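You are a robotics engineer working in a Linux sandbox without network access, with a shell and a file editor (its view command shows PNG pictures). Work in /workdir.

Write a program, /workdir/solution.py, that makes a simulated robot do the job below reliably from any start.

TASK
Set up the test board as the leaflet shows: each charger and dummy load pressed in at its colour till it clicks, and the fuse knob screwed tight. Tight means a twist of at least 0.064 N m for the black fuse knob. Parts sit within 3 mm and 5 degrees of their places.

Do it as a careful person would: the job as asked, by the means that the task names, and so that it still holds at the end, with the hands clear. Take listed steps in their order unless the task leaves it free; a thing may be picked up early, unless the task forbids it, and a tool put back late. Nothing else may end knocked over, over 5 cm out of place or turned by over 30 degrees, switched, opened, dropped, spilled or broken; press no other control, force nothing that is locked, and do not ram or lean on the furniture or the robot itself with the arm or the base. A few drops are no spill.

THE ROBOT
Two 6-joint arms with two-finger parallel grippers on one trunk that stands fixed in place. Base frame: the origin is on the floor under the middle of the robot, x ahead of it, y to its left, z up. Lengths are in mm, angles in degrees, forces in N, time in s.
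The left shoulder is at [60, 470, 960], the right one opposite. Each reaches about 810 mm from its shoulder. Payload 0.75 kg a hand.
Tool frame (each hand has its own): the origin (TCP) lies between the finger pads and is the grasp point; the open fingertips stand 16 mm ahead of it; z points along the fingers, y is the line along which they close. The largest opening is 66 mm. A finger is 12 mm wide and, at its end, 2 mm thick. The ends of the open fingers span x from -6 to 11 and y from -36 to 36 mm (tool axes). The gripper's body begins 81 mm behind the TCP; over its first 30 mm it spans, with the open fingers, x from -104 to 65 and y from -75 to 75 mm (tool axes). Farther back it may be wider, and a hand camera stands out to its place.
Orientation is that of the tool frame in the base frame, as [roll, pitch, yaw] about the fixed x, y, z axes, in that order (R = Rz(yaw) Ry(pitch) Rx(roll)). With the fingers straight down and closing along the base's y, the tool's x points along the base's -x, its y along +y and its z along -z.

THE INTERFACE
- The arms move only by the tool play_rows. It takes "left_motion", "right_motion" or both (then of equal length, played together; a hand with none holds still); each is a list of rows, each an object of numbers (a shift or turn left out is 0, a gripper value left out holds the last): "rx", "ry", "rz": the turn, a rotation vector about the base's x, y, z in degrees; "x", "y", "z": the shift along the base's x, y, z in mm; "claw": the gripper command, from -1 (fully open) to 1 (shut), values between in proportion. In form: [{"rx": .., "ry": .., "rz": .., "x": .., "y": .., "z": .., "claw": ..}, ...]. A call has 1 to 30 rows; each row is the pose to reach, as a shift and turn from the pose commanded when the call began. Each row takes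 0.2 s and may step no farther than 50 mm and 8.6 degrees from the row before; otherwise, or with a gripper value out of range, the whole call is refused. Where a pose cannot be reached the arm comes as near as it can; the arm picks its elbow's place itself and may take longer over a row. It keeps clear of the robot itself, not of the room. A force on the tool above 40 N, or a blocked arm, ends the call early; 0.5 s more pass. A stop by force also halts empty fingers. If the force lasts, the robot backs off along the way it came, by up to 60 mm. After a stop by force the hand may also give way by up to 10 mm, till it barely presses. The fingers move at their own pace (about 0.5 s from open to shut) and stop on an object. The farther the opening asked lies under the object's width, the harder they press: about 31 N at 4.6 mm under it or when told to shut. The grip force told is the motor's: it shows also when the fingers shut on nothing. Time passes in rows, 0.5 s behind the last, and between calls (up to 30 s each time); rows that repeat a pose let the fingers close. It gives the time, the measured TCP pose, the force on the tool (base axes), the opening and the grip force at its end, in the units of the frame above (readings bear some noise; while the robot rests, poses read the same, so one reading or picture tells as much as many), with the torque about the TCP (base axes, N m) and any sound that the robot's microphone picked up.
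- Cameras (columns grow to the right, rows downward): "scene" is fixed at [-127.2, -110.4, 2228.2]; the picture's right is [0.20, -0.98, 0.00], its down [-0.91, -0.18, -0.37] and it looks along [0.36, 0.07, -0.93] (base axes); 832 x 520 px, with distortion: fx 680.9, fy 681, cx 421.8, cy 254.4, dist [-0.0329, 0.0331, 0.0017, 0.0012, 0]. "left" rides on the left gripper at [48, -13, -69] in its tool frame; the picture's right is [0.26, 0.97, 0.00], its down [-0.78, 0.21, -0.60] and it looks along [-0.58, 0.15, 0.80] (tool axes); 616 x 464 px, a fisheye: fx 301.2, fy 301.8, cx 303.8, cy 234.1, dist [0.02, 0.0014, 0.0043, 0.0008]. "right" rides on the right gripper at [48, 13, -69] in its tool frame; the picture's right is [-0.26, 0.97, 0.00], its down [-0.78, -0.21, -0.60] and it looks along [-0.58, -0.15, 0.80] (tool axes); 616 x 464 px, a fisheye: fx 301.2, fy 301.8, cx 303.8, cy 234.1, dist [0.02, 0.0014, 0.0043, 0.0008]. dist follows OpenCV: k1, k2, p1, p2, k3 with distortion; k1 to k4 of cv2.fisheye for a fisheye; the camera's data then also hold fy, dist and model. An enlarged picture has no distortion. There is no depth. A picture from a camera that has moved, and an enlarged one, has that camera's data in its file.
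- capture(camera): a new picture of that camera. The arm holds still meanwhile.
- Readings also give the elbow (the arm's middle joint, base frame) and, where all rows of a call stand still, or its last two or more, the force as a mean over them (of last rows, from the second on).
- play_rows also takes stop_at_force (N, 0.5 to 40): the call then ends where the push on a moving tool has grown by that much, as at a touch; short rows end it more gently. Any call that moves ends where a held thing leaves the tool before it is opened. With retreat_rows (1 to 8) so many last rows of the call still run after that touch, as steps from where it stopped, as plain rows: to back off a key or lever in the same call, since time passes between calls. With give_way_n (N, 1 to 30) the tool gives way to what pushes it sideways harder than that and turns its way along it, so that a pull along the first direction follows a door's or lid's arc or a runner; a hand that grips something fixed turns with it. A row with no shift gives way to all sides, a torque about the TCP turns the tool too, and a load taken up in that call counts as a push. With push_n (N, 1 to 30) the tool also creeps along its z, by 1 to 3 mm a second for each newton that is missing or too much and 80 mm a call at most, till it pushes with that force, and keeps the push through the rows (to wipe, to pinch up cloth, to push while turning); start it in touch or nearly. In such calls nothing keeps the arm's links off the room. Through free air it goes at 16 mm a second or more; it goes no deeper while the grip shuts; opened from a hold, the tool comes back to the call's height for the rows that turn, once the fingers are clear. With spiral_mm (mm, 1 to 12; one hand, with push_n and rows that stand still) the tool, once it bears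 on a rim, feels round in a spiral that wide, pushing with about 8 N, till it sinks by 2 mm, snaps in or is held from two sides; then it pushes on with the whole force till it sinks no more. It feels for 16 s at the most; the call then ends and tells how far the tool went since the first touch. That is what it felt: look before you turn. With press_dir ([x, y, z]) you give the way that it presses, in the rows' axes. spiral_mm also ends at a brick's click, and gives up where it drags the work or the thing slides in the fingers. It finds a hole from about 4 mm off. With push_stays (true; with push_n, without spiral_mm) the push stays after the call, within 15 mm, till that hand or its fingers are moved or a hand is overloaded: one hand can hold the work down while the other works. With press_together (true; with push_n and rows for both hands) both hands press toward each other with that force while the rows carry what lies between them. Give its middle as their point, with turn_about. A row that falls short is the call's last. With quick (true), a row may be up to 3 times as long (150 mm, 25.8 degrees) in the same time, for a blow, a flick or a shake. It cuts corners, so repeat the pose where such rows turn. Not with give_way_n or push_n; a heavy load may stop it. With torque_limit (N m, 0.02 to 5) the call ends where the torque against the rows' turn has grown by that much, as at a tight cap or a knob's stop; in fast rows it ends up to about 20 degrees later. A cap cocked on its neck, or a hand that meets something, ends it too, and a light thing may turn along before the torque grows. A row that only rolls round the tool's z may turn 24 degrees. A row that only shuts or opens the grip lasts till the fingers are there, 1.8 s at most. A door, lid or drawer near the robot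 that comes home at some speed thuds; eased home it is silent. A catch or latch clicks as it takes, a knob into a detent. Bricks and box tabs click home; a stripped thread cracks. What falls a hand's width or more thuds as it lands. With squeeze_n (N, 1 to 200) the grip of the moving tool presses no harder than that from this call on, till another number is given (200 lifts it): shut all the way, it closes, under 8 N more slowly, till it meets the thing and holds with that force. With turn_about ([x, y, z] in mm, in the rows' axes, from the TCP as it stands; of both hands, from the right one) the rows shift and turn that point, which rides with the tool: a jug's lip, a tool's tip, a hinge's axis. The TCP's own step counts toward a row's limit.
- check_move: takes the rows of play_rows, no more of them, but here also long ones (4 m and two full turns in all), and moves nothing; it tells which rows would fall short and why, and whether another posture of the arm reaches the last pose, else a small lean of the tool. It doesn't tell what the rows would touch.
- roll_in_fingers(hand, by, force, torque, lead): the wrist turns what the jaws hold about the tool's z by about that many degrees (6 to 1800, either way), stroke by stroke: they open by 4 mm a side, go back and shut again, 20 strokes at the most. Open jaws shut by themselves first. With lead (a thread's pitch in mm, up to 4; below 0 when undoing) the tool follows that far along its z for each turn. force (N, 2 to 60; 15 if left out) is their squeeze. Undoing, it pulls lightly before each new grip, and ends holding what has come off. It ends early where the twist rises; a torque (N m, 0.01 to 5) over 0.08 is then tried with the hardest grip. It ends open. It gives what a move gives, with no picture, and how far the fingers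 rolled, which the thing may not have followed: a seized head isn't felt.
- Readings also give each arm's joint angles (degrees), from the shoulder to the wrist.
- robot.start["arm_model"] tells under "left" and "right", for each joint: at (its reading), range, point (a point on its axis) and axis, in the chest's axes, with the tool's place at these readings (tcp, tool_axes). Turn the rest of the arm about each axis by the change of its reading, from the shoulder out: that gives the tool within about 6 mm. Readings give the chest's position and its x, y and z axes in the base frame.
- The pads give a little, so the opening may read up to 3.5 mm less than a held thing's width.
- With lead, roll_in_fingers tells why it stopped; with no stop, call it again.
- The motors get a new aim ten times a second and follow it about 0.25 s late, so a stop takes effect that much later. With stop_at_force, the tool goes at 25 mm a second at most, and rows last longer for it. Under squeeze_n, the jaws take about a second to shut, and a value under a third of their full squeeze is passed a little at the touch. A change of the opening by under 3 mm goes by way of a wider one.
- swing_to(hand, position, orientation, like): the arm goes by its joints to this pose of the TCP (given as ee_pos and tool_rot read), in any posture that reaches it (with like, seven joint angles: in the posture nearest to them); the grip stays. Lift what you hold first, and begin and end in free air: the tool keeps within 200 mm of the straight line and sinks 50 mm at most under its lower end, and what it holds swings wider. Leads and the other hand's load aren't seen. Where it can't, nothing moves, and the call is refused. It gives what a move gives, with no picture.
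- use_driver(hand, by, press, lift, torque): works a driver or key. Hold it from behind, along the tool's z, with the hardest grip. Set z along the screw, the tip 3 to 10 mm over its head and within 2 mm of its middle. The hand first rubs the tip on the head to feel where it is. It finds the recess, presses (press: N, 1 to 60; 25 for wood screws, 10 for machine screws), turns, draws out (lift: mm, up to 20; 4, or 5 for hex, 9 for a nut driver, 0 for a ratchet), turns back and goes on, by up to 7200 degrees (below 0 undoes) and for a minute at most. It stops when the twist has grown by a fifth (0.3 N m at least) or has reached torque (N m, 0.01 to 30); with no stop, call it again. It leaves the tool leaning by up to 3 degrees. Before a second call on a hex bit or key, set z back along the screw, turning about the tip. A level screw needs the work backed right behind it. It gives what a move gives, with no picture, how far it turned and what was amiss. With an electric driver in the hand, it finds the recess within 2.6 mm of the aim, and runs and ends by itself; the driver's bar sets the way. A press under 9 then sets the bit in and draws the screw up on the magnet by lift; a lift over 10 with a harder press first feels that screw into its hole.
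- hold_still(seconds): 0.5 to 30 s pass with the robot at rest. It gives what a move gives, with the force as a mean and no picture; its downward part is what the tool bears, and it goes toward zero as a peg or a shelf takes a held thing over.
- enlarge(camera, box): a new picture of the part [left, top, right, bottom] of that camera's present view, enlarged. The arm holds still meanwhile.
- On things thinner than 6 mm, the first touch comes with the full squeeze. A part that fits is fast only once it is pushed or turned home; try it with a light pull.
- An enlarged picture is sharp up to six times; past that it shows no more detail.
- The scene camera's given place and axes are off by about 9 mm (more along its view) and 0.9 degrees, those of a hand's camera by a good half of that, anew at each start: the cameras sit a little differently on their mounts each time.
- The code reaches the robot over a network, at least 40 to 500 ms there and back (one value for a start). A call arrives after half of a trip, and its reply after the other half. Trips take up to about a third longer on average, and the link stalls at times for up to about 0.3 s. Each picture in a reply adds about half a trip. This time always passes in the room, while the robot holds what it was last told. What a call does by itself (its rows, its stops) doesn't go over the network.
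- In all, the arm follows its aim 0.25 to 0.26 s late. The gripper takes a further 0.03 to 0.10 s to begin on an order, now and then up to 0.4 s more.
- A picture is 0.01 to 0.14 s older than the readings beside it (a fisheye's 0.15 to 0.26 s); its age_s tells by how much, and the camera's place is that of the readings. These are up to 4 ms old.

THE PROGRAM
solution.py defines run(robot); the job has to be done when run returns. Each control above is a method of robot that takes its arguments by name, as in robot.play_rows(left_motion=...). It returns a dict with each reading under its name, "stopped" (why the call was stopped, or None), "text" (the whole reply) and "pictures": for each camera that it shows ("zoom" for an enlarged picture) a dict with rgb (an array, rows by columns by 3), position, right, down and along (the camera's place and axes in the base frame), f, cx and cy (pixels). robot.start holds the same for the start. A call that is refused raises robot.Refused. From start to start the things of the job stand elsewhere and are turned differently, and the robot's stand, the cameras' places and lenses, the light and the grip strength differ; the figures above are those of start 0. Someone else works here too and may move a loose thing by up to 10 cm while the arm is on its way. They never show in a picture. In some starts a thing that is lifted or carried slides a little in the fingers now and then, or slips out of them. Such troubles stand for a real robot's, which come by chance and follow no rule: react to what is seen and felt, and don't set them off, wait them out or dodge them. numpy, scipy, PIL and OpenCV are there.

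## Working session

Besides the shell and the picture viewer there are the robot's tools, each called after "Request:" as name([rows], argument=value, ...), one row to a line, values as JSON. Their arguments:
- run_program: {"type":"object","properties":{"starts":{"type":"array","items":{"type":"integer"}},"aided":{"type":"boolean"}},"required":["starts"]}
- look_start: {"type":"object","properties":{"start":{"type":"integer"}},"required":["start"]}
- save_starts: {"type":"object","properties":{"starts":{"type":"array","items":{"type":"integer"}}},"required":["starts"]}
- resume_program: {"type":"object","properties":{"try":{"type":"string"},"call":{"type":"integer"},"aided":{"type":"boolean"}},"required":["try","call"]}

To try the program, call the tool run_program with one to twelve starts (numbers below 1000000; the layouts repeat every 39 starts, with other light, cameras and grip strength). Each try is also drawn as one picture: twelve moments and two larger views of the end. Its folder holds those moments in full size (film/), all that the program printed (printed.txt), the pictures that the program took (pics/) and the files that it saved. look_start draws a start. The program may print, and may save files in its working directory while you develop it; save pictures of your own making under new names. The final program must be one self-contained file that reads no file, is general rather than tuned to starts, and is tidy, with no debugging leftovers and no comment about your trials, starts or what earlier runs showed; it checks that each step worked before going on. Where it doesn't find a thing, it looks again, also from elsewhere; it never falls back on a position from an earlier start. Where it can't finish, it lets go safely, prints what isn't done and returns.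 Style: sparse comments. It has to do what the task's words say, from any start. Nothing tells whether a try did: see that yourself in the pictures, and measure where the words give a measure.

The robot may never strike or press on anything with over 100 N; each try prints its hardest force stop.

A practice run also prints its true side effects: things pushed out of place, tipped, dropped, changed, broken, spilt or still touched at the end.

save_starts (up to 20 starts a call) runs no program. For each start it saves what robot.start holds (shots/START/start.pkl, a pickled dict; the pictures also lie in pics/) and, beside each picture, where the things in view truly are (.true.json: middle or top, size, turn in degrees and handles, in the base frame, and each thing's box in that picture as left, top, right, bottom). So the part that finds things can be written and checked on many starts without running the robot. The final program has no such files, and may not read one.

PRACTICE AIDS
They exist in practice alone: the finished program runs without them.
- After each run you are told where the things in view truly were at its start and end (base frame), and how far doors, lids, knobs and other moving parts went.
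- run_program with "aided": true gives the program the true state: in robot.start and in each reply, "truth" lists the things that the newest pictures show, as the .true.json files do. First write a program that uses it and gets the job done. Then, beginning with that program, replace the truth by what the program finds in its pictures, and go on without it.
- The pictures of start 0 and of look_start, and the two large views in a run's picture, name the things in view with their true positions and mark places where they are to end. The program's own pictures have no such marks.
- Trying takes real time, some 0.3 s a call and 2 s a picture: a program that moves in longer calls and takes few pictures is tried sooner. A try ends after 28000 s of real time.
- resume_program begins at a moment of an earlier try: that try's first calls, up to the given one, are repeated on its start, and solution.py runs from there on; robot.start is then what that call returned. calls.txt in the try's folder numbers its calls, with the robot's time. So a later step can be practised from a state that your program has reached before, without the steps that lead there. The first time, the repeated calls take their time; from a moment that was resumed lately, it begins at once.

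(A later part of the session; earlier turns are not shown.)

```bash
cd /workdir/dev; cat src/a_geom.py src/b_view.py src/c_arm.py
```

```text
"""Sets up the charger test board: chargers first, then dummy loads, then the fuse knob."""
import copy
import itertools
from dataclasses import dataclass

import cv2
import numpy as np
from scipy import ndimage
from scipy.optimize import least_squares
from scipy.spatial.transform import Rotation

X, Y, Z = np.eye(3)
TABLE = 750.0
COLOURS = ("red", "white", "blue", "yellow", "green")
SIDES = {"left": 1, "right": -1}


class Trouble(Exception):
    """A step did not work and may be tried again."""


# ---------------------------------------------------------------- geometry

def rot(vector):
    return Rotation.from_rotvec(np.radians(vector)).as_matrix()


def rotvec(R):
    return np.degrees(Rotation.from_matrix(R).as_rotvec())


def pose(p=(0, 0, 0), R=np.eye(3)):
    T = np.eye(4)
    T[:3, :3], T[:3, 3] = R, p
    return T


def flat_pose(x, y, z, yaw):
    return pose((x, y, z), rot(Z * yaw))


def inv(T):
    return pose(-T[:3, :3].T @ T[:3, 3], T[:3, :3].T)


def apply(T, points):
    return np.asarray(points, float) @ T[:3, :3].T + T[:3, 3]


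def shifted(T, shift):
    return pose(T[:3, 3] + shift, T[:3, :3])


def turned(T, vector, about):
    R = rot(vector)
    return pose(about + R @ (T[:3, 3] - about), R @ T[:3, :3])


def norm(v):
    return np.linalg.norm(v, axis=-1)


def unit(v):
    return v / np.maximum(norm(v), 1e-9)[..., None]


def heading(v):
    return np.degrees(np.arctan2(v[..., 1], v[..., 0]))


def wrap(angle):
    return (angle + 180) % 360 - 180


def angle_between(a, b):
    return np.degrees(np.arccos(np.clip(unit(a) @ unit(b), -1, 1)))


def turn_onto(a, b):
    """The smallest rotation vector that takes direction a to b."""
    return unit(np.cross(a, b)) * angle_between(a, b)


def gap(A, B):
    """Distance and angle between two poses."""
    return norm(A[:3, 3] - B[:3, 3]), norm(rotvec(A[:3, :3] @ B[:3, :3].T))


def corners(low, high):
    return np.array(list(itertools.product(*zip(low, high))), float)


# ---------------------------------------------------------------- pictures and edge fitting

class View:
    """A picture with its camera; T takes camera coordinates to the base frame."""

    def __init__(self, picture, T=None, white=None):
        self.rgb = np.ascontiguousarray(picture["rgb"])
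        self.size = np.array(self.rgb.shape[1::-1])
        self.f = np.array([picture["f"], picture.get("fy", picture["f"])], float)
        self.centre = np.array([picture["cx"], picture["cy"]], float)
        self.dist = None if picture.get("dist") is None else np.array(picture["dist"])
        self.fisheye = picture.get("model") == "fisheye"
        axes = np.array([picture["right"], picture["down"], picture["along"]]).T
        self.T = pose(picture["position"], Rotation.from_matrix(axes).as_matrix()) if T is None else T
        self.white, self.blurred, self.masks = white, {}, None
        self.hidden = np.zeros(self.rgb.shape[:2], np.uint8)

    @property
    def eye(self):
        return self.T[:3, 3]

    def project(self, points):
        c = (np.asarray(points, float) - self.eye) @ self.T[:3, :3]
        xy = c[..., :2] / np.maximum(c[..., 2:], 1.0)
        if self.dist is not None:
            k, r = self.dist, np.maximum(norm(xy), 1e-9)[..., None]
            if self.fisheye:
                t = np.arctan(r)
                xy = xy / r * t * (1 + k[0] * t ** 2 + k[1] * t ** 4 + k[2] * t ** 6 + k[3] * t ** 8)
            else:
                r = np.minimum(r, 1.2)
                xy = xy * (1 + k[0] * r ** 2 + k[1] * r ** 4 + 2 * (xy @ k[[3, 2]])[..., None]) + r ** 2 * k[[3, 2]]
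        return xy * self.f + self.centre

    def ray(self, pixel):
        """The direction of a pixel of an enlarged picture."""
        return unit(self.T[:3, :3] @ np.append((np.asarray(pixel) - self.centre) / self.f, 1))

    def on_level(self, pixel, z):
        ray = self.ray(pixel)
        return self.eye + ray * (z - self.eye[2]) / ray[2]

    def scale(self, point):
        """Pixels per millimetre at a point."""
        return self.f[0] / max((point - self.eye) @ self.T[:3, 2], 10)

    def inside(self, pixels, margin=2):
        return np.all((pixels >= margin) & (pixels <= self.size - 1 - margin), axis=-1)

    def image(self, sigma):
        if sigma not in self.blurred:
            self.blurred[sigma] = cv2.GaussianBlur(self.rgb.astype(np.float32), (0, 0), sigma)
        return self.blurred[sigma]

    def material(self, name):
        if self.masks is None:
            self.masks = colour_maps(self.image(1.0), self.white)
        return self.masks[name]

    def stencil(self, name):
        """The same view, showing nothing but one material."""
        other = copy.copy(self)
        other.rgb, other.blurred = np.dstack([cv2.medianBlur(self.material(name) * np.uint8(100), 3)] * 3), {}
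        return other

    def unhidden(self):
        other = copy.copy(self)
        other.hidden = np.zeros_like(self.hidden)
        return other

    def outline(self, points):
        return cv2.convexHull(np.clip(self.project(points), -3e4, 3e4).astype(np.float32))[:, 0]

    def mask(self, points):
        """The pixels covered by the convex hull of the points."""
        out, points = np.zeros_like(self.hidden), points[(points - self.eye) @ self.T[:3, 2] > 4]
        if len(points) > 2:
            cv2.fillConvexPoly(out, np.round(self.outline(points) * 8).astype(np.int32), 1, shift=3)
        return out

    def hide(self, points, grow=3):
        self.hidden = self.hidden | cv2.dilate(self.mask(points), disc(grow))

    def free(self, pixels):
        index = np.clip(np.round(pixels).astype(int), 0, self.size - 1)
        return self.inside(pixels) & (self.hidden[index[..., 1], index[..., 0]] == 0)


def disc(radius):
    steps = np.arange(-int(radius), int(radius) + 1)
    return (np.hypot(*np.meshgrid(steps, steps)) <= radius + 0.45).astype(np.uint8)


def sample(image, pixels):
    pixels = np.asarray(pixels, np.float32)
    return cv2.remap(image, pixels[..., 0], pixels[..., 1], cv2.INTER_LINEAR, borderMode=cv2.BORDER_REPLICATE)


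# An edge is an array of rows: point, tangent, sense, group. Seen from outside, the sense is
# +1 where the left of the tangent is brighter, -1 where it is darker, and 0 where either may be.

def edge(points, tangents, sense=0, group=0):
    points = np.asarray(points, float)
    rest = np.broadcast_to([sense, group], (len(points), 2))
    return np.hstack([points, unit(np.broadcast_to(tangents, points.shape).astype(float)), rest])


def line(a, b, step, sense=0, group=0):
    a, b = np.array(a, float), np.array(b, float)
    n = max(2, int(norm(b - a) / step))
    return edge(a + (np.arange(n)[:, None] + 0.5) / n * (b - a), b - a, sense, group)


def circle(centre, radius, n, sense=0, group=0):
    t = np.arange(n) * 2 * np.pi / n
    out = np.stack([np.cos(t), np.sin(t), 0 * t], 1)
    return edge(np.array(centre) + radius * out, np.cross(Z, out), sense, group)


def rectangle(centre, half, corner, step, sense=0, group=0):
    ends = np.array(centre) + np.array([(-1, -1, 0), (1, -1, 0), (1, 1, 0), (-1, 1, 0)]) * (*half, 0)
    return np.vstack([line(a + unit(b - a) * corner, b - unit(b - a) * corner, step, sense, group)
                      for a, b in zip(ends, np.roll(ends, -1, 0))])


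def measure(view, edges, T, reach):
    """Looks across each edge point for the nearest strong step in the picture."""
    points = apply(T, edges[:, :3])
    pixels = view.project(points)
    along = view.project(points + 0.1 * edges[:, 3:6] @ T[:3, :3].T) - pixels
    normals = unit(along)[:, ::-1] * (1, -1)
    seen = view.free(pixels) & (norm(along) > 1e-3) & ((points - view.eye) @ view.T[:3, 2] > 10)
    edges, pixels, normals, along = edges[seen], pixels[seen], normals[seen], unit(along[seen])
    if len(edges) < 3:
        return edges[:0], pixels[:0], normals[:0], np.zeros(0)
    offsets = np.arange(-np.ceil(reach) - 2, np.ceil(reach) + 3)
    across = pixels[:, None] + offsets[:, None] * normals[:, None]
    image = view.image(0.8 if reach < 6 else 1.5)
    profile = sum(sample(image, across + k * along[:, None]) for k in (-1.5, 0, 1.5)) / 3
    step = (profile[:, 2:] - profile[:, :-2]) / 2
    size = norm(step)
    size = np.where(edges[:, 6:7] * step.sum(2) < 0, 0, size) * view.free(across[:, 1:-1])
    offsets = offsets[1:-1]
    peaks = (size[:, 1:-1] >= size[:, :-2]) & (size[:, 1:-1] > size[:, 2:])
    merit = peaks * np.sqrt(size[:, 1:-1]) * np.exp(-0.5 * (offsets[1:-1] / reach) ** 2)
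    i, k = np.arange(len(edges)), merit.argmax(1) + 1
    before, top, after = size[i, k - 1], size[i, k], size[i, k + 1]
    offset = offsets[k] + np.clip(0.5 * (before - after) / np.minimum(before - 2 * top + after, -1e-6), -1, 1)
    strength = np.where(merit.max(1) > 0, top, 0)
    return edges, pixels + offset[:, None] * normals, normals, strength


class Fit:
    """A pose found in pictures, with the share of edge points that agree with it."""

    def __init__(self, T, hits, groups, spread):
        self.T, self.hits, self.groups, self.spread = T, hits, groups, spread
        self.count = int(hits.sum())
        self.share = self.count / max(len(hits), 1)

    def merit(self):
        return self.count * self.share

    def share_of(self, group):
        chosen = self.groups == group
        return self.hits[chosen].mean() if chosen.sum() >= 3 else np.nan


def fit_edges(views, model, T, reaches=(12, 8, 5, 3, 2, 2), sigma=(20, 20, 20, 10, 10, 10), prior=None, axes=np.eye(3)):
    """Moves the model's pose till its edges lie on those of the pictures.

    model(eye) gives the edges seen from a point of the model's frame. sigma tells how far the pose
    may differ from the prior, as shifts along and turns about the given axes."""
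    prior = T if prior is None else prior
    basis = np.kron(np.eye(2), axes.T) / np.array(sigma, float)[:, None]
    for reach in reaches:
        found = [measure(v, model(apply(inv(T), v.eye)), T, reach) for v in views]
        strength = np.concatenate([m[3] for m in found])
        trust = np.clip((strength - 0.8) / 3, 0, 1)
        if len(trust) < 6:
            return Fit(T, np.zeros(1, bool), np.zeros(1), np.full(6, 99.0))
        for width in (1.2, 0.8, 0.6):
            J, miss = [], []
            for view, (edges, targets, normals, _) in zip(views, found):
                points = apply(T, edges[:, :3])
                pixels = view.project(points)
                slope = np.stack([((view.project(points + 0.05 * a) - pixels) * normals).sum(1) for a in np.eye(3)], 1) / 0.05
                J.append(np.hstack([slope, np.radians(np.cross(points - T[:3, 3], slope))]))
                miss.append(((targets - pixels) * normals).sum(1))
            J, miss = np.vstack(J), np.concatenate(miss)
            weight = trust * np.clip(1 - (miss / (width * reach + 0.4)) ** 2, 0, 1) ** 2 / (0.7 + 0.3 * reach) ** 2
            back = np.r_[prior[:3, 3] - T[:3, 3], rotvec(prior[:3, :3] @ T[:3, :3].T)]
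            H = J.T @ (J * weight[:, None]) + basis.T @ basis
            step = np.linalg.solve(H, J.T @ (weight * miss) + basis.T @ basis @ back)
            T = pose(T[:3, 3] + step[:3], rot(step[3:]) @ T[:3, :3])
    hits = (np.abs(miss - J @ step) < 1.3) & (trust > 0.15)
    return Fit(T, hits, np.concatenate([m[0][:, 7] for m in found]), np.sqrt(np.diag(np.linalg.inv(H))))


# ---------------------------------------------------------------- arms

UPPER, FORE, HAND = np.array([60.0, 0, 300]), 300.0, 199.7
JOINT_LOW = np.array([-170, -95, 24, -160, 14, -168.0])
JOINT_HIGH = np.array([170, 66, 165, 160, 118, 168.0])
FRICTION = np.array([0.28, 0.6, 0.4, 0.16, 0.16, 0.2])      # lag of a moving joint, degrees
STIFFNESS = np.array([80, 200, 200, 60, 80, 17.0])          # N m per radian
PACE = np.array([0.25, 0.25, 0.25, 0.18, 0.18, 0.15])        # rows per degree
PARKED = np.array([0.0, -40, 122, 0, 98, 0])
OPEN = 66.0
ZOOM_FIELD = np.array([255.0, 195])                         # how far from a picture's centre zooms reach
PAD = np.array([4.0, 0, 11])                                # middle of the pads' touch, in the tool's frame


def shoulder(side):
    return np.array([60.0, 470 * SIDES[side], 959.9])


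def spin(axis, angle):
    """Rotation matrices about y (axis 1) or z (axis 2) for any array of angles."""
    angle = np.radians(angle)
    i, j = (2, 0) if axis == 1 else (0, 1)
    R = np.zeros(np.shape(angle) + (3, 3))
    R[..., axis, axis] = 1
    R[..., i, i] = R[..., j, j] = np.cos(angle)
    R[..., j, i], R[..., i, j] = np.sin(angle), -np.sin(angle)
    return R


def chain(side, q):
    """Elbow, wrist and tool pose for joint angles (last axis)."""
    q = np.moveaxis(np.asarray(q, float), -1, 0)
    waist = spin(2, q[0])
    elbow = shoulder(side) + waist @ spin(1, q[1]) @ UPPER
    fore = waist @ spin(1, q[1] + q[2])
    wrist = elbow + FORE * fore[..., 2]
    T = np.zeros(q.shape[1:] + (4, 4))
    T[..., :3, :3] = fore @ spin(2, q[3]) @ spin(1, q[4]) @ spin(2, q[5])
    T[..., :3, 3], T[..., 3, 3] = wrist + HAND * T[..., :3, 2], 1
    return elbow, wrist, T


def forward(side, q):
    return chain(side, q)[2]


def inverse(side, T):
    """Joint angles (elbow up, wrist bent forward) for tool poses; a stretched elbow where out of reach."""
    w = T[..., :3, 3] - HAND * T[..., :3, 2] - shoulder(side)
    a, d, lean = norm(UPPER), norm(w), np.degrees(np.arctan2(UPPER[0], UPPER[2]))
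    bend = np.arccos(np.clip((d ** 2 - a ** 2 - FORE ** 2) / (2 * a * FORE), -1, 1))
    upper = np.arctan2(norm(w[..., :2]), w[..., 2]) - np.arctan2(FORE * np.sin(bend), a + FORE * np.cos(bend))
    q = [heading(w), np.degrees(upper) - lean, np.degrees(bend) + lean]
    M = np.swapaxes(spin(2, q[0]) @ spin(1, q[1] + q[2]), -1, -2) @ T[..., :3, :3]
    q += [heading(M[..., :, 2]), np.degrees(np.arccos(np.clip(M[..., 2, 2], -1, 1))),
          np.degrees(np.arctan2(M[..., 2, 1], -M[..., 2, 0]))]
    return np.stack(q, -1)


def tool_axes(yaw, tilt=0.0, roll=0.0):
    """Fingers down, leaning by tilt toward the heading yaw, then rolled about their own axis."""
    return spin(2, yaw) @ spin(1, 180 - np.asarray(tilt, float)) @ spin(2, roll)


# Sections of a finger (z, then the extent in x and in y) and boxes around the rest of the hand, in the tool's frame.
FINGER = np.array([(16.5, -1, 11, 0, 2.5), (-33, -18, 18, 3, 20), (-48, -26, 30, 5, 27), (-81, -25, 26, 6, 29)])
HAND_BOXES = [((-26, -79, -104), (26, 79, -77)), ((36, -28, -94), (70, 28, -62)), ((-109, -26, -151), (-30, 26, -104)),
              ((-40, -45, -170), (45, 45, -104)), ((-38, -38, -240), (38, 38, -170))]


def shell(low, high, step):
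    """Points on the surface of a box."""
    points = np.array(list(itertools.product(*(np.linspace(a, b, int(np.ceil((b - a) / step)) + 1) for a, b in zip(low, high)))))
    return points[np.any(np.isclose(points, low) | np.isclose(points, high), 1)]


def finger_points():
    points = []
    for z in np.r_[16.5:-20:-4, -26:-82:-7.5]:
        x0, x1, y0, y1 = (np.interp(-z, -FINGER[:, 0], column) for column in FINGER.T[1:])
        points.append(np.insert(shell((x0, y0), (x1, y1), 6 if z > -20 else 13), 2, z, 1))
    return np.vstack(points)


FINGER_POINTS = finger_points()
BODY_POINTS = np.vstack([shell(low, high, 18 if high[2] > -80 else 28) for low, high in HAND_BOXES])


def hand_points(width):
    finger = FINGER_POINTS + Y * width / 2
    return np.vstack([finger, finger * (1, -1, 1), BODY_POINTS])


class Arm:
    """One arm, with what has been learned about its base, joint offsets, camera mount and friction."""

    def __init__(self, robot, side):
        self.robot, self.side = robot, side
        self.offset, self.mount, self.stand = np.zeros(6), np.eye(4), np.eye(4)
        self.sag, self.friction = np.zeros(6), FRICTION.copy()
        self.white, self.sounds = None, []
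        self.part, self.held, self.span = None, None, 0.0
        self.read(robot.start)
        self.command = self.q.copy()
        self.lens = robot.start["pictures"][side]
        self.camera_place = inv(forward(side, self.q)) @ View(self.lens).T

    def read(self, reply):
        R = Rotation.from_euler("xyz", reply[self.side + "_tool_rot"], degrees=True).as_matrix()
        self.q = inverse(self.side, pose(reply[self.side + "_ee_pos"], R))
        self.force = np.array(reply[self.side + "_ft_force"])
        self.torque = np.array(reply[self.side + "_ft_torque"])
        self.width = reply[self.side + "_gripper_width"]
        self.reply = reply
        self.sounds += " ".join(row for row in reply["text"].splitlines() if row.startswith("heard")).split()[1:]

    def tool_at(self, q):
        return self.stand @ forward(self.side, q + self.offset)

    @property
    def tool(self):
        return self.tool_at(self.q)

    @property
    def camera(self):
        return self.camera_place @ self.mount

    def joints(self, T):
        return inverse(self.side, inv(self.stand) @ T) - self.offset

    def jacobian(self, q, point):
        """Millimetres of a point that rides on the tool, and degrees of turn, per degree of each joint."""
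        moves = self.tool_at(q + 1e-3 * np.eye(6)) @ inv(self.tool_at(q))
        return np.array([np.r_[apply(M, point) - point, rotvec(M[:3, :3])] for M in moves]).T / 1e-3

    def slack(self, T):
        """Roughly in degrees, how far tool poses keep from the limits of joints and reach, from the trunk and from the shelf."""
        q = self.joints(T)
        reach = norm(T[..., :3, 3] - HAND * T[..., :3, 2] - shoulder(self.side))
        elbow = SIDES[self.side] * norm(UPPER) * np.sin(np.radians(q[..., 1] + 11.3)) * np.sin(np.radians(q[..., 0]))
        limits = [np.minimum(q - JOINT_LOW, JOINT_HIGH - q).min(-1), (603 - reach) / 2, (T[..., 0, 3] - 240) / 2, (95 - elbow) / 3]
        return np.min(limits, 0)

    def play(self, commands, width=None, **options):
        return play({self: commands}, width, **options)

    def anchor(self):
        """Makes the robot's commanded pose a known one; only for free air."""
        T = forward(self.side, self.q)
        angles = Rotation.from_matrix(T[:3, :3]).as_euler("xyz", degrees=True)
        self.command = self.q.copy()
        self.read(self.robot.swing_to(hand=self.side, position=T[:3, 3].tolist(), orientation=angles.tolist()))

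    def lead(self, q, way=0):
        """How far the command must be ahead of joints that move that way; the shoulder's grows with its load."""
        out = norm((chain(self.side, q)[1] - shoulder(self.side))[:2]) / 400 - 1
        return self.sag + way * self.friction + np.array([0, 0.68, 0, 0, 0, 0]) * out * (0.55 * way - 1)

    def follow(self, path, learn=True, width=None, **options):
        """Moves along joint positions, leading each joint by its sag and friction."""
        commands, start, last, way = [], self.q, self.q, np.zeros(6)
        for q in path:
            way = np.where(np.abs(q - last) > 0.02, np.sign(q - last), way)
            commands.append(q + self.lead(q, way))
            last = q
        stopped = self.play(commands + commands[-1:], width, **options)
        if learn and not stopped:
            error = np.clip(self.command - self.q - self.lead(self.q, way), -1, 1) * np.abs(way)
            if np.abs(self.q - start).max() > 4:
                self.sag = self.sag + 0.85 * error
            else:
                self.sag = self.sag + 0.35 * error
                self.friction = np.clip(self.friction + 0.35 * error * way, 0.5 * FRICTION, 1.7 * FRICTION)
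        return stopped

    def straight(self, T, step=20.0, start=None):
        """Joint positions along the straight line to a pose."""
        start = self.tool if start is None else start
        distance, angle = gap(start, T)
        turn = rotvec(T[:3, :3] @ start[:3, :3].T)
        parts = np.linspace(0, 1, int(max(distance / step, angle / (0.3 * step))) + 2)[1:]
        return self.joints(np.array([pose(start[:3, 3] + t * (T[:3, 3] - start[:3, 3]), rot(t * turn) @ start[:3, :3])
                                     for t in parts]))

    def move(self, T, step=20.0, **options):
        path = self.straight(T, step)
        if np.abs(np.diff(np.vstack([self.q, path]), axis=0)).max() > 40 or path[:, 2].min() < 13:
            raise Trouble("the arm cannot follow that line")
        self.go(path, **options)

    def go(self, path, **options):
        if self.follow(path, **options):
            raise Trouble("the arm was stopped: " + self.reply["stopped"])

    def settle(self, T, point=PAD, within=(1.0, 1.5), angle=1.5, tries=8, glide=Z):
        """Corrects in small steps, each with few joints, till the tool's point is where the pose puts it.

        within gives the tolerances across the direction glide and in height."""
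        weights = np.diag(1 / np.r_[within[0], within, [angle] * 3])
        weights[:2, 2] = -glide[:2] / glide[2] / within[0]
        for attempt in range(tries + 1):
            now = self.tool
            miss = weights @ np.r_[apply(T, point) - apply(now, point), rotvec(T[:3, :3] @ now[:3, :3].T)]
            worst = max(norm(miss[:2]), abs(miss[2]), norm(miss[3:]))
            if worst < 1 + 0.06 * attempt or attempt == tries:
                return worst
            J = weights @ self.jacobian(self.q, apply(now, point))
            options = []
            for used in itertools.product((0, 1), repeat=6):
                step = np.linalg.lstsq(J * used, miss, rcond=None)[0]
                options.append((norm(miss - J @ step) ** 2 + 0.1 ** 2 * ((J * used) ** 2).sum(), step))
            self.go([self.q + min(options[1:], key=lambda option: option[0])[1]])

    def strain(self, force, point, q=None):
        """How far the joints' commands must lead for a point of the tool to push with that force."""
        slopes = self.jacobian(self.q if q is None else q, point)[:3]
        return np.degrees(np.degrees(slopes).T @ force / 1000 / STIFFNESS)

    def grip(self, width, **options):
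        self.play([self.command] * 4, width, **options)

    def outline(self, width):
        """Points on the hand and on what it holds, in the tool's frame."""
        points = hand_points(width)
        return points if self.part is None else np.vstack([points, apply(self.held, self.part.kind.shell)])

    def mask_hand(self, view, tool, width, grow):
        for sign in (-1, 1):
            finger = (FINGER_POINTS + Y * width / 2) * (1, sign, 1)
            for piece in (finger[finger[:, 2] > -34], finger[finger[:, 2] < -33]):
                view.hide(apply(tool, piece), grow)

    def sight(self, tools, points, width=OPEN):
        """The share of the points that the camera would see from each of the tool poses."""
        view = View(self.lens, self.camera)
        self.mask_hand(view, np.eye(4), width, 3)
        if self.part is not None:
            view.hide(apply(self.held, self.part.kind.hull))
        pixels = view.project((points - tools[:, None, :3, 3]) @ tools[:, :3, :3])
        return (view.free(pixels) & np.all(np.abs(pixels - view.centre) < ZOOM_FIELD, -1)).mean(1)

    def look(self, points):
        """An enlarged picture around the points."""
        whole = View(self.lens, self.tool @ self.camera)
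        pixels = np.clip(whole.project(points), whole.centre - ZOOM_FIELD, whole.centre + ZOOM_FIELD)
        half = np.clip(np.ptp(pixels, axis=0).max() / 2, 50, ZOOM_FIELD)
        slack = ZOOM_FIELD - half
        middle = np.clip((pixels.min(0) + pixels.max(0)) / 2, whole.centre - slack, whole.centre + slack)
        box = [int(v) for v in np.r_[middle - half, middle + half]]
        view = View(self.robot.enlarge(camera=self.side, box=box)["pictures"]["zoom"], white=self.white)
        view.arm, view.q, view.width, view.told = self, self.q, self.width, inv(forward(self.side, self.q)) @ view.T
        self.place(view)
        return view

    def place(self, view):
        """Gives a view its camera's place as it is known now, and hides the fingers in it."""
        tool = self.tool_at(view.q)
        view.T, view.hidden = tool @ view.told @ self.mount, np.zeros_like(view.hidden)
        self.mask_hand(view, tool, view.width, 4)


def play(moves, width=None, **options):
    """Plays joint commands for one arm or both as rows; returns why the robot stopped, if it did."""
    arms = list(moves)
    path = [np.array([arm.command for arm in arms])]
    for step in np.stack(list(moves.values()), 1):
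        probes = np.linspace(path[-1], step, 5)
        gaps = np.array([gap(*forward(arm.side, probes[k:k + 2, i])) for i, arm in enumerate(arms) for k in range(4)])
        n = int(max(4 * (gaps / (42, 7)).max(), np.abs(step - path[-1]).max() / 9)) + 1
        path += list(np.linspace(path[-1], step, n + 1)[1:])
    for k in range(1, len(path), 30):
        chunk, motions = np.swapaxes(path[k:k + 30], 0, 1), {}
        for arm, commands in zip(arms, chunk):
            start, rows = forward(arm.side, arm.command), []
            for T in forward(arm.side, commands):
                values = np.r_[T[:3, 3] - start[:3, 3], rotvec(T[:3, :3] @ start[:3, :3].T)]
                rows.append(dict(zip(("x", "y", "z", "rx", "ry", "rz"), values.round(3).tolist())))
                if width is not None:
                    rows[-1]["claw"] = float(np.clip(1 - 2 * width / OPEN, -1, 1))
            motions[arm.side + "_motion"] = rows
        reply = arms[0].robot.play_rows(**motions, **options)
        for arm, commands in zip(arms, chunk):
            arm.read(reply)
            arm.command = commands[-1]
            if "now the measured" in (reply["stopped"] or ""):
                arm.command = arm.q.copy()
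            elif reply["stopped"]:
                arm.anchor()
        if reply["stopped"]:
            return reply["stopped"]
    return None
```

```bash
cd /workdir/dev; cat src/d_board.py src/e_parts.py
```

```text
# ---------------------------------------------------------------- colours

def tints(rgb):
    """Warmth, coolness and lightness as logarithms, so that shade changes only the last."""
    logs = np.log(rgb + 3.0)
    return np.stack([logs[..., 0] - logs[..., 1], logs[..., 2] - logs[..., 1], logs[..., 1]], -1)


def guess_white(rgb):
    """How white would look in a picture, judged from the wood of the bench."""
    t = tints(rgb.reshape(-1, 3))
    wood = t[(t[:, 0] > 0.15) & (t[:, 0] < 0.6) & (t[:, 1] < -0.7) & (t[:, 2] > 3.3)]
    warm, _, light = np.median(wood, 0) if len(wood) > 1500 else (0.3, 0, 4.4)
    return np.array([warm - 0.45, 0.12, light + 0.55])


def colour_maps(rgb, white):
    """Masks of the materials on the bench."""
    warm, cool, light = np.moveaxis(tints(rgb) - (guess_white(rgb) if white is None else white), -1, 0)
    neutral = (np.abs(warm) < 0.3) & (cool > -0.16) & (cool < 0.35)
    return {"red": (warm > 0.8) & (cool > -0.6),
            "green": (warm < -0.12) & (cool < -0.25),
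            "blue": (warm < 0.5) & (cool > np.where(warm < -0.25, 0.3, 0.4)),
            "yellow": (warm < 0.32) & (warm > -0.05) & (cool < -0.72),
            "white": neutral & (light > np.where(cool - warm < 0.16, -1.05, -0.4)),
            "grey": neutral & (cool - warm >= 0.16) & (light > -1.5) & (light <= -0.4),
            "black": (light < -1.15) & (np.abs(warm) < 0.35) & (cool > -0.4) & (cool < 0.4),
            "bench": (warm >= 0.32) & (warm < 0.8) & (cool < -0.72),
            "block": (warm > 0.1) & (warm < 0.4) & (cool > -0.55) & (cool < -0.16) & (light > -1.3)}


class TopView:
    """A view laid flat on a level, as a grid over the base frame's x (rows) and y (columns)."""

    def __init__(self, view, z, low, high, cell):
        self.low, self.cell = np.array(low, float), cell
        x, y = np.meshgrid(*(np.arange(a, b, cell) for a, b in zip(low, high)), indexing="ij")
        self.points = np.stack([x, y, 0 * x + z], -1)
        pixels = view.project(self.points)
        self.seen = view.free(pixels) & ((self.points - view.eye) @ view.T[:3, 2] > 10)
        self.rgb = sample(view.image(0.6), pixels)
        self.maps = {name: m & self.seen for name, m in colour_maps(self.rgb, view.white).items()}

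    def matches(self, paint, radius, yaws, keep):
        """The best places (x, y, yaw) for a flat pattern; paint(x, y) gives each material's weights."""
        n = int(radius / self.cell)
        x, y = np.meshgrid(*[np.arange(-n, n + 1) * self.cell] * 2, indexing="ij")
        scores = []
        for c, s in zip(np.cos(np.radians(yaws)), np.sin(np.radians(yaws))):
            pattern = paint(c * x + s * y, c * y - s * x)
            scores.append(sum(cv2.filter2D(self.maps[name].astype(np.float32), -1, weights.astype(np.float32),
                                           borderType=cv2.BORDER_CONSTANT) for name, weights in pattern.items()))
        scores, found = np.array(scores), []
        for _ in range(keep):
            k, i, j = np.unravel_index(scores.argmax(), scores.shape)
            found.append((np.r_[self.points[i, j, :2], yaws[k]], scores[k, i, j]))
            m = int(25 / self.cell)
            scores[np.abs(wrap(yaws - yaws[k])) < 15, max(i - m, 0):i + m, max(j - m, 0):j + m] = -1
        return found


# ---------------------------------------------------------------- the board

BOARD_HALF, BOARD_TOP = np.array([189.8, 55.0]), TABLE + 45
SOCKETS = {colour: np.array([-150.0 + 60 * i, 10, 0]) for i, colour in enumerate(COLOURS)}
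FUSE = np.array([153.0, 10, 0])
BOARD_BOX = corners((*-BOARD_HALF, -45), (*BOARD_HALF, 0))
BOARD_EDGES = np.vstack(
    [rectangle((0, 0, 0), BOARD_HALF, 3, 6), circle(FUSE - 0.1, 15.8, 30, -1) * (1, 1, 0, 1, 1, 1, 1, 1)]
    + [part for s in SOCKETS.values() for part in (
        rectangle(s - 0.11 * Y, (24.26, 20.3), 6, 3, 1), rectangle(s - 36.13 * Y, (24.49, 7.5), 2.5, 3),
        circle(s - 9.5 * X, 3.15, 10, -1), circle(s + 9.5 * X, 3.15, 10, -1))])


def board_pose(place):
    place = np.asarray(place, float)
    T = np.zeros(place.shape[:-1] + (4, 4))
    T[..., :3, :3], T[..., :2, 3], T[..., 2:, 3] = spin(2, place[..., 2]), place[..., :2], (BOARD_TOP, 1)
    return T


def place_of(T):
    return np.r_[T[:2, 3], heading(T[:3, 0])]


def paint_board(x, y):
    pattern = {c: (np.abs(x - s[0]) < 24) & (np.abs(y + 26) < 7.5) for c, s in SOCKETS.items()}
    pattern["white"] = pattern["white"] | np.any([(np.abs(x - s[0]) < 24) & (np.abs(y - 10) < 20) for s in SOCKETS.values()], 0)
    pattern["grey"] = (np.abs(x) < BOARD_HALF[0]) & (np.abs(y) < BOARD_HALF[1]) & ~np.any(list(pattern.values()), 0)
    return {name: m / m.sum() * (0.25 if name in ("white", "grey") else 0.125) for name, m in pattern.items()}


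def fit_board(view, T, rough=False, **options):
    reaches = (30, 20, 12, 8, 5, 3, 2, 2) if rough else (8, 5, 3, 2, 2)
    return fit_edges([view], lambda eye: BOARD_EDGES, T, reaches, **options)


def white_of(view, T):
    """How white looks in a view, taken from the plates of the sockets."""
    pixels = view.project(apply(T, np.vstack([rectangle(s, (21, 17), 3, 6)[:, :3] for s in SOCKETS.values()])))
    return np.median(tints(sample(view.image(1.0), pixels[view.free(pixels)][None])[0]), 0)


def search_board(view, near=None, **options):
    """The best fit of the board anywhere on the bench, or around a place where it should be."""
    if near is None:
        top, yaws = TopView(view, BOARD_TOP, (100, -500), (950, 600), 4.0), np.arange(0, 360, 4.0)
    else:
        top, yaws = TopView(view, BOARD_TOP, near[:2] - 320, near[:2] + 320, 4.0), near[2] + np.arange(-42, 43, 3.0)
    fits = [fit_board(view, board_pose(place), True, **options) for place, _ in top.matches(paint_board, 200, yaws, 3)]
    return max(fits, key=Fit.merit)


def calibrate(arms, sightings, place):
    """Fits the arms' errors to sightings (view, board in the camera's frame); returns the board's place."""
    def misses(x):
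        B, out = board_pose(place + x[:3]), [x[:3] / (20, 20, 1.2)]
        for arm, own in zip(arms, x[3:].reshape(-1, 14)):
            out.append(own / (2, 0.5, 0.5, 3, 3, 3, 5, 5, 5, 0.4, 0.4, 0.4, 0.6, 0.6))
            arm.offset, arm.mount = own[:6], pose(own[6:9], rot(own[9:12]))
            arm.stand = turned(np.eye(4), np.r_[own[12:], 0], shoulder(arm.side))
        for view, seen in sightings:
            found = view.arm.tool_at(view.q) @ view.told @ view.arm.mount @ seen
            out.append(np.r_[(found[:3, 3] - B[:3, 3]) / 0.3, rotvec(found[:3, :3] @ B[:3, :3].T) / 0.1])
        return np.concatenate(out)
    best = least_squares(misses, np.zeros(3 + 14 * len(arms)), loss="soft_l1", f_scale=2.0).x
    misses(best)
    return place + best[:3]

# ---------------------------------------------------------------- the parts

OUTLINE, CREASE, STEM, PORT, FIN = range(5)


def with_sense(edges, eye, middle):
    """Marks on which side of each edge the middle of its solid lies."""
    edges[:, 6] = np.sign((np.cross(eye - edges[:, :3], edges[:, 3:6]) * (middle - edges[:, :3])).sum(1))
    return edges


def box_edges(eye, low, high, radius, step):
    """The edges of a rounded box that show from the eye."""
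    middle, half = (np.array(high) + low) / 2, (np.array(high) - low) / 2
    found = [np.zeros((0, 8))]
    for k, a, b in itertools.product(range(3), (-1, 1), (-1, 1)):
        along, u, v = np.eye(3)[[k, k - 2, k - 1]] * [[1], [a], [b]]
        centre = middle + (u + v) * (half - radius)
        sight = eye - centre
        showing = [sight @ face > radius for face in (u, v)]
        if any(showing):
            out = unit(u + v if all(showing) else u * (sight @ v) - v * (sight @ u))
            centre = centre + radius * out * np.sign(out @ (u + v))
            reach = along * (half[k] - radius - 0.5)
            found.append(line(centre - reach, centre + reach, step, 0, CREASE if all(showing) else OUTLINE))
    return with_sense(np.vstack(found), eye, middle)


def rod_edges(eye, foot, radius, length, step):
    """The two sides of an upright rod, and those parts of its rims that show from the eye."""
    side = unit(np.cross(Z, eye - foot))
    lean = min(radius / max(norm((eye - foot)[:2]), 1e-3), 1)
    found = [line(p + Z * 0.5, p + Z * (length - 0.5), step) for p in
             foot + radius * (np.outer((-1, 1), side) * np.sqrt(1 - lean ** 2) + np.cross(side, Z) * lean) if lean < 0.9]
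    for end, facing in ((foot, eye[2] < foot[2]), (foot + Z * length, eye[2] > foot[2] + length)):
        rim = circle(end, radius, int(6.3 * radius / step))
        near = ((eye - rim[:, :3]) * (rim[:, :3] - end)).sum(1) > 0
        rim[:, 7] = np.where(near & facing, CREASE, OUTLINE)
        found.append(rim[facing | near])
    return with_sense(np.vstack(found), eye, foot + Z * length / 2)


def behind_box(eye, points, low, high):
    rays = points - eye
    ends = (np.array([low, high])[:, None] - eye) / np.where(np.abs(rays) < 1e-9, 1e-9, rays)
    enter, leave = ends.min(0).max(1), ends.max(0).min(1)
    return (enter < leave) & (enter < 1) & (leave > 0)


class Kind:
    """The shape of a part. Its frame lies in the middle of the face that seats, with z up and x along the wider side."""

    def __init__(self, name, half, height, stem_half, stem):
        self.name, self.half, self.height, self.stem = name, np.array(half, float), height, stem
        self.low, self.high = np.r_[-self.half, 0], np.r_[self.half, height]
        self.middle, self.tip = Z * height / 2, -Z * stem
        self.body = corners(self.low, self.high)
        if name == "knob":
            self.body = np.vstack([circle(Z * z, half[0], 16)[:, :3] for z in (0, height)])
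        self.areas = {"charger": (450, 6000), "load": (130, 1500), "knob": (250, 1400)}[name]
        self.stem_box = corners((-stem_half[0], -stem_half[1], -stem), (*stem_half, 0))
        self.hull = np.vstack([self.body, self.stem_box])
        self.shell = np.vstack([shell(self.low, self.high, 9), shell(*self.stem_box[[0, -1]], 9)])

    def rests(self, level, holes, leaning):
        """The ways of resting on a level, each as (how likely it is, its poses)."""
        upright, lying = [0] if self.name == "knob" else range(0, 180, 15), range(0, 360, 15)
        ways = [(0, rot(X * 90), lying), (-0.04, rot(X * 180), upright), (0.04 if self.name == "knob" else -0.04, np.eye(3), upright)]
        ways += [(-0.01, rot(Y * 90), lying)] * (self.name != "knob") + [(-0.1, rot(X * tilt), lying) for tilt in (58, 74, 115) if leaning]
        ways = [(odds - 0.05 * holes, -(self.hull @ R[2]).min(), R, yaws) for odds, R, yaws in ways] + [(0.06, 0, np.eye(3), upright)] * holes
        return [(odds, [pose(Z * (level + rise), spin(2, yaw) @ R) for yaw in yaws]) for odds, rise, R, yaws in ways]

    def fins(self, eye):
        """The rims of a load's cooling fins, which are brighter than the gaps between them."""
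        rims = np.vstack([rectangle(Z * (z + 0.7 * up), self.half, 1.5, 3.0, -up, FIN) for z in range(15, 32, 4) for up in (-1, 1)][1:])
        return rims[(unit(eye - rims[:, :3]) * np.cross(rims[:, 3:6], Z)).sum(1) > 0.3]

    def edges(self, eye, stem=True):
        if self.name == "knob":
            body = rod_edges(eye, Z * 0.3, 12.9, self.height - 0.6, 1.5)
            extra = [rod_edges(eye, -8 * Z, 5, 8, 1.5), rod_edges(eye, self.tip, 2.5, self.stem - 8, 1.5)]
        elif self.name == "load":
            body = np.vstack([box_edges(eye, self.low, (*self.half, 12), 1.2, 1.0), box_edges(eye, (*-self.half, 34), self.high, 1.0, 1.0)])
            body = body[(body[:, 7] == OUTLINE) & ~behind_box(eye, body[:, :3], self.low + (0.5, 0.5, 13), self.high - 0.5)]
            body = np.vstack([body, self.fins(eye)])
            extra = [box_edges(eye, *self.stem_box[[0, -1]], 0.3, 1.2)]
        else:
            body = box_edges(eye, self.low, self.high, 0.3, 2.0)
            extra = [rod_edges(eye, X * x + self.tip, 2, self.stem, 1.8) for x in (-9.5, 9.5)]
            if eye[2] > self.height + 10:
                body = np.vstack([body, rectangle(Z * self.height, (6.6, 3.6), 2.5, 1.0, 0, PORT)])
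        if not stem:
            return body
        extra = np.vstack(extra)
        extra[:, 7] = STEM
        return np.vstack([body, extra[~behind_box(eye, extra[:, :3], self.low - 0.3, self.high)]])


CHARGER = Kind("charger", (18, 12), 44.0, (11.5, 2), 19.0)
LOAD = Kind("load", (11, 7), 38.0, (4.15, 1.25), 6.5)
KNOB = Kind("knob", (13, 13), 18.0, (3.5, 3.5), 19.0)


def painted(view, kind, T, origin, size, k):
    """The coloured surface of a part, drawn k times as large as in the view."""
    canvas = np.zeros((size, size), np.uint8)
    layers = [(kind.body, 1)]
    if kind is LOAD:
        layers = [(corners((*-kind.half, a), (*kind.half, b)), ink) for a, b, ink in ((0, 12, 1), (14, 34, 0), (34, 38, 1))]
        layers = layers if apply(inv(T), view.eye)[2] > 20 else layers[::-1]
    for points, ink in layers:
        cv2.fillConvexPoly(canvas, np.round((view.outline(apply(T, points)) - origin) * k * 8).astype(np.int32), ink, shift=3)
    return canvas


def align(view, part, guesses, span, level=True):
    """Slides each guessed pose over the patch of the part's colour; returns (score, pose), best first."""
    kind, found = part.kind, []
    anchor = apply(guesses[0], kind.middle)
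    k, half = 1.3 / view.scale(anchor), int(1.3 * norm(kind.high - kind.middle)) + 10
    corner = view.project(anchor) - (half + int(1.3 * span)) / k
    evidence = (2 * view.material(part.colour).astype(np.float32) - 1) * (view.hidden == 0)
    window = cv2.warpAffine(cv2.GaussianBlur(evidence, (0, 0), max(0.5 / k, 0.3)), np.c_[k * np.eye(2), -k * corner],
                            (2 * (half + int(1.3 * span)),) * 2)
    for T in guesses:
        middle = apply(T, kind.middle)
        inner = painted(view, kind, T, view.project(middle) - half / k, 2 * half, k)
        ring = cv2.dilate(inner, np.ones((9, 9), np.uint8)) - inner
        template = inner / max(inner.sum(), 1) * 0.6 - ring / max(ring.sum(), 1) * 0.4
        _, score, _, best = cv2.minMaxLoc(cv2.matchTemplate(window, template.astype(np.float32), cv2.TM_CCORR))
        ray = view.ray(corner + (np.array(best) + half) / k)
        normal = Z if level else ray
        found.append((score, shifted(T, view.eye + ray * ((middle - view.eye) @ normal) / (ray @ normal) - middle)))
    return sorted(found, key=lambda item: -item[0])


def fit_part(view, part, T, stem=True, **options):
    """Fits a part's outline to the patch of its colour, then all its edges to the picture."""
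    def outline(eye):
        edges = part.kind.edges(eye, False)
        return edges[edges[:, 7] == OUTLINE]

    def everything(eye):
        edges = part.kind.edges(eye, stem)
        edges[:, 6] *= edges[:, 7] == FIN
        return edges
    options.setdefault("prior", T)
    reaches = [r for r in (26, 17, 11, 7) if r < 2.5 * view.scale(T[:3, 3])]
    snug = fit_edges([view.stencil(part.colour)], outline, T, reaches + [5], **options).T
    return max(fit_edges([view], everything, snug, reaches[-2:] + [5, 3, 2, 2], **options),
               fit_edges([view], everything, T, reaches + [5, 3, 2, 2], **options), key=Fit.merit)


def fit_held(view, part, tool, held):
    """The pose of a part between the fingers, which may have slid or swung about their closing line."""
    view = view.unhidden()
    T, pad, y = tool @ held, apply(tool, PAD), tool[:3, 1]
    ranked = align(view, part, [shifted(turned(T, y * swing, pad), tool[:3, 2] * slide)
                                for swing in (0, -8, 8, -16, 16, -26, 26) for slide in (0, -4, 4)], 10, False)
    options = dict(sigma=(6, 1.5, 6, 2, 12, 2), axes=tool[:3, :3], prior=T)
    fits = [fit_part(view, part, guess, **options) for guess in [T] + [guess for _, guess in ranked[:4]]]
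    return max(fits, key=Fit.merit), ranked[0][0]


def recognise(view, part, pixel, levels):
    """The best (score, fit) for a part that shows around a pixel and rests on one of the levels."""
    kind, ways = part.kind, []
    close = view.scale(view.on_level(pixel, TABLE)) > 1.6
    for level, holes in levels:
        for odds, guesses in kind.rests(level, holes, close):
            middles = [apply(T, kind.middle) for T in guesses]
            spot = view.on_level(pixel, middles[0][2])
            score, T = align(view, part, [shifted(T, spot - m) for T, m in zip(guesses, middles)], 16)[0]
            ways.append((score + odds, odds, T, abs(T[2, 3] - level) < 1))
    ways.sort(key=lambda way: -way[0])
    found = [(0, None)]
    for score, odds, T, sunk in ways[:5 if close else 1]:
        if score > max(ways[0][0] - 0.22, 0.3):
            sigma = (10, 10, 0.7, 1, 1, 15) if np.abs(T[2, :3]).max() > 0.99 else (10, 10, 4, 6, 6, 15)
            for twin in [T] + [turned(T, Z * 180, apply(T, kind.middle))] * int(abs(T[2, 2]) < 0.1):
                fit = fit_part(view, part, twin, not sunk, sigma=sigma)
                fit.sunk = sunk
                found.append((fit.share + align(view, part, [fit.T], 2)[0][0] + odds, fit))
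    return max(found, key=lambda item: item[0])


class Part:
    """A thing to be mounted; T is where it was last seen, and seat where it belongs on the board."""

    def __init__(self, kind, colour):
        self.kind, self.colour, self.name = kind, colour, colour + " " + kind.name
        self.seat = pose(FUSE if kind is KNOB else SOCKETS[colour] + Z * CHARGER.height * (kind is LOAD))
        self.T, self.leads, self.failures = None, [], 0
        self.sure = self.sunk = self.held = self.done = False
```

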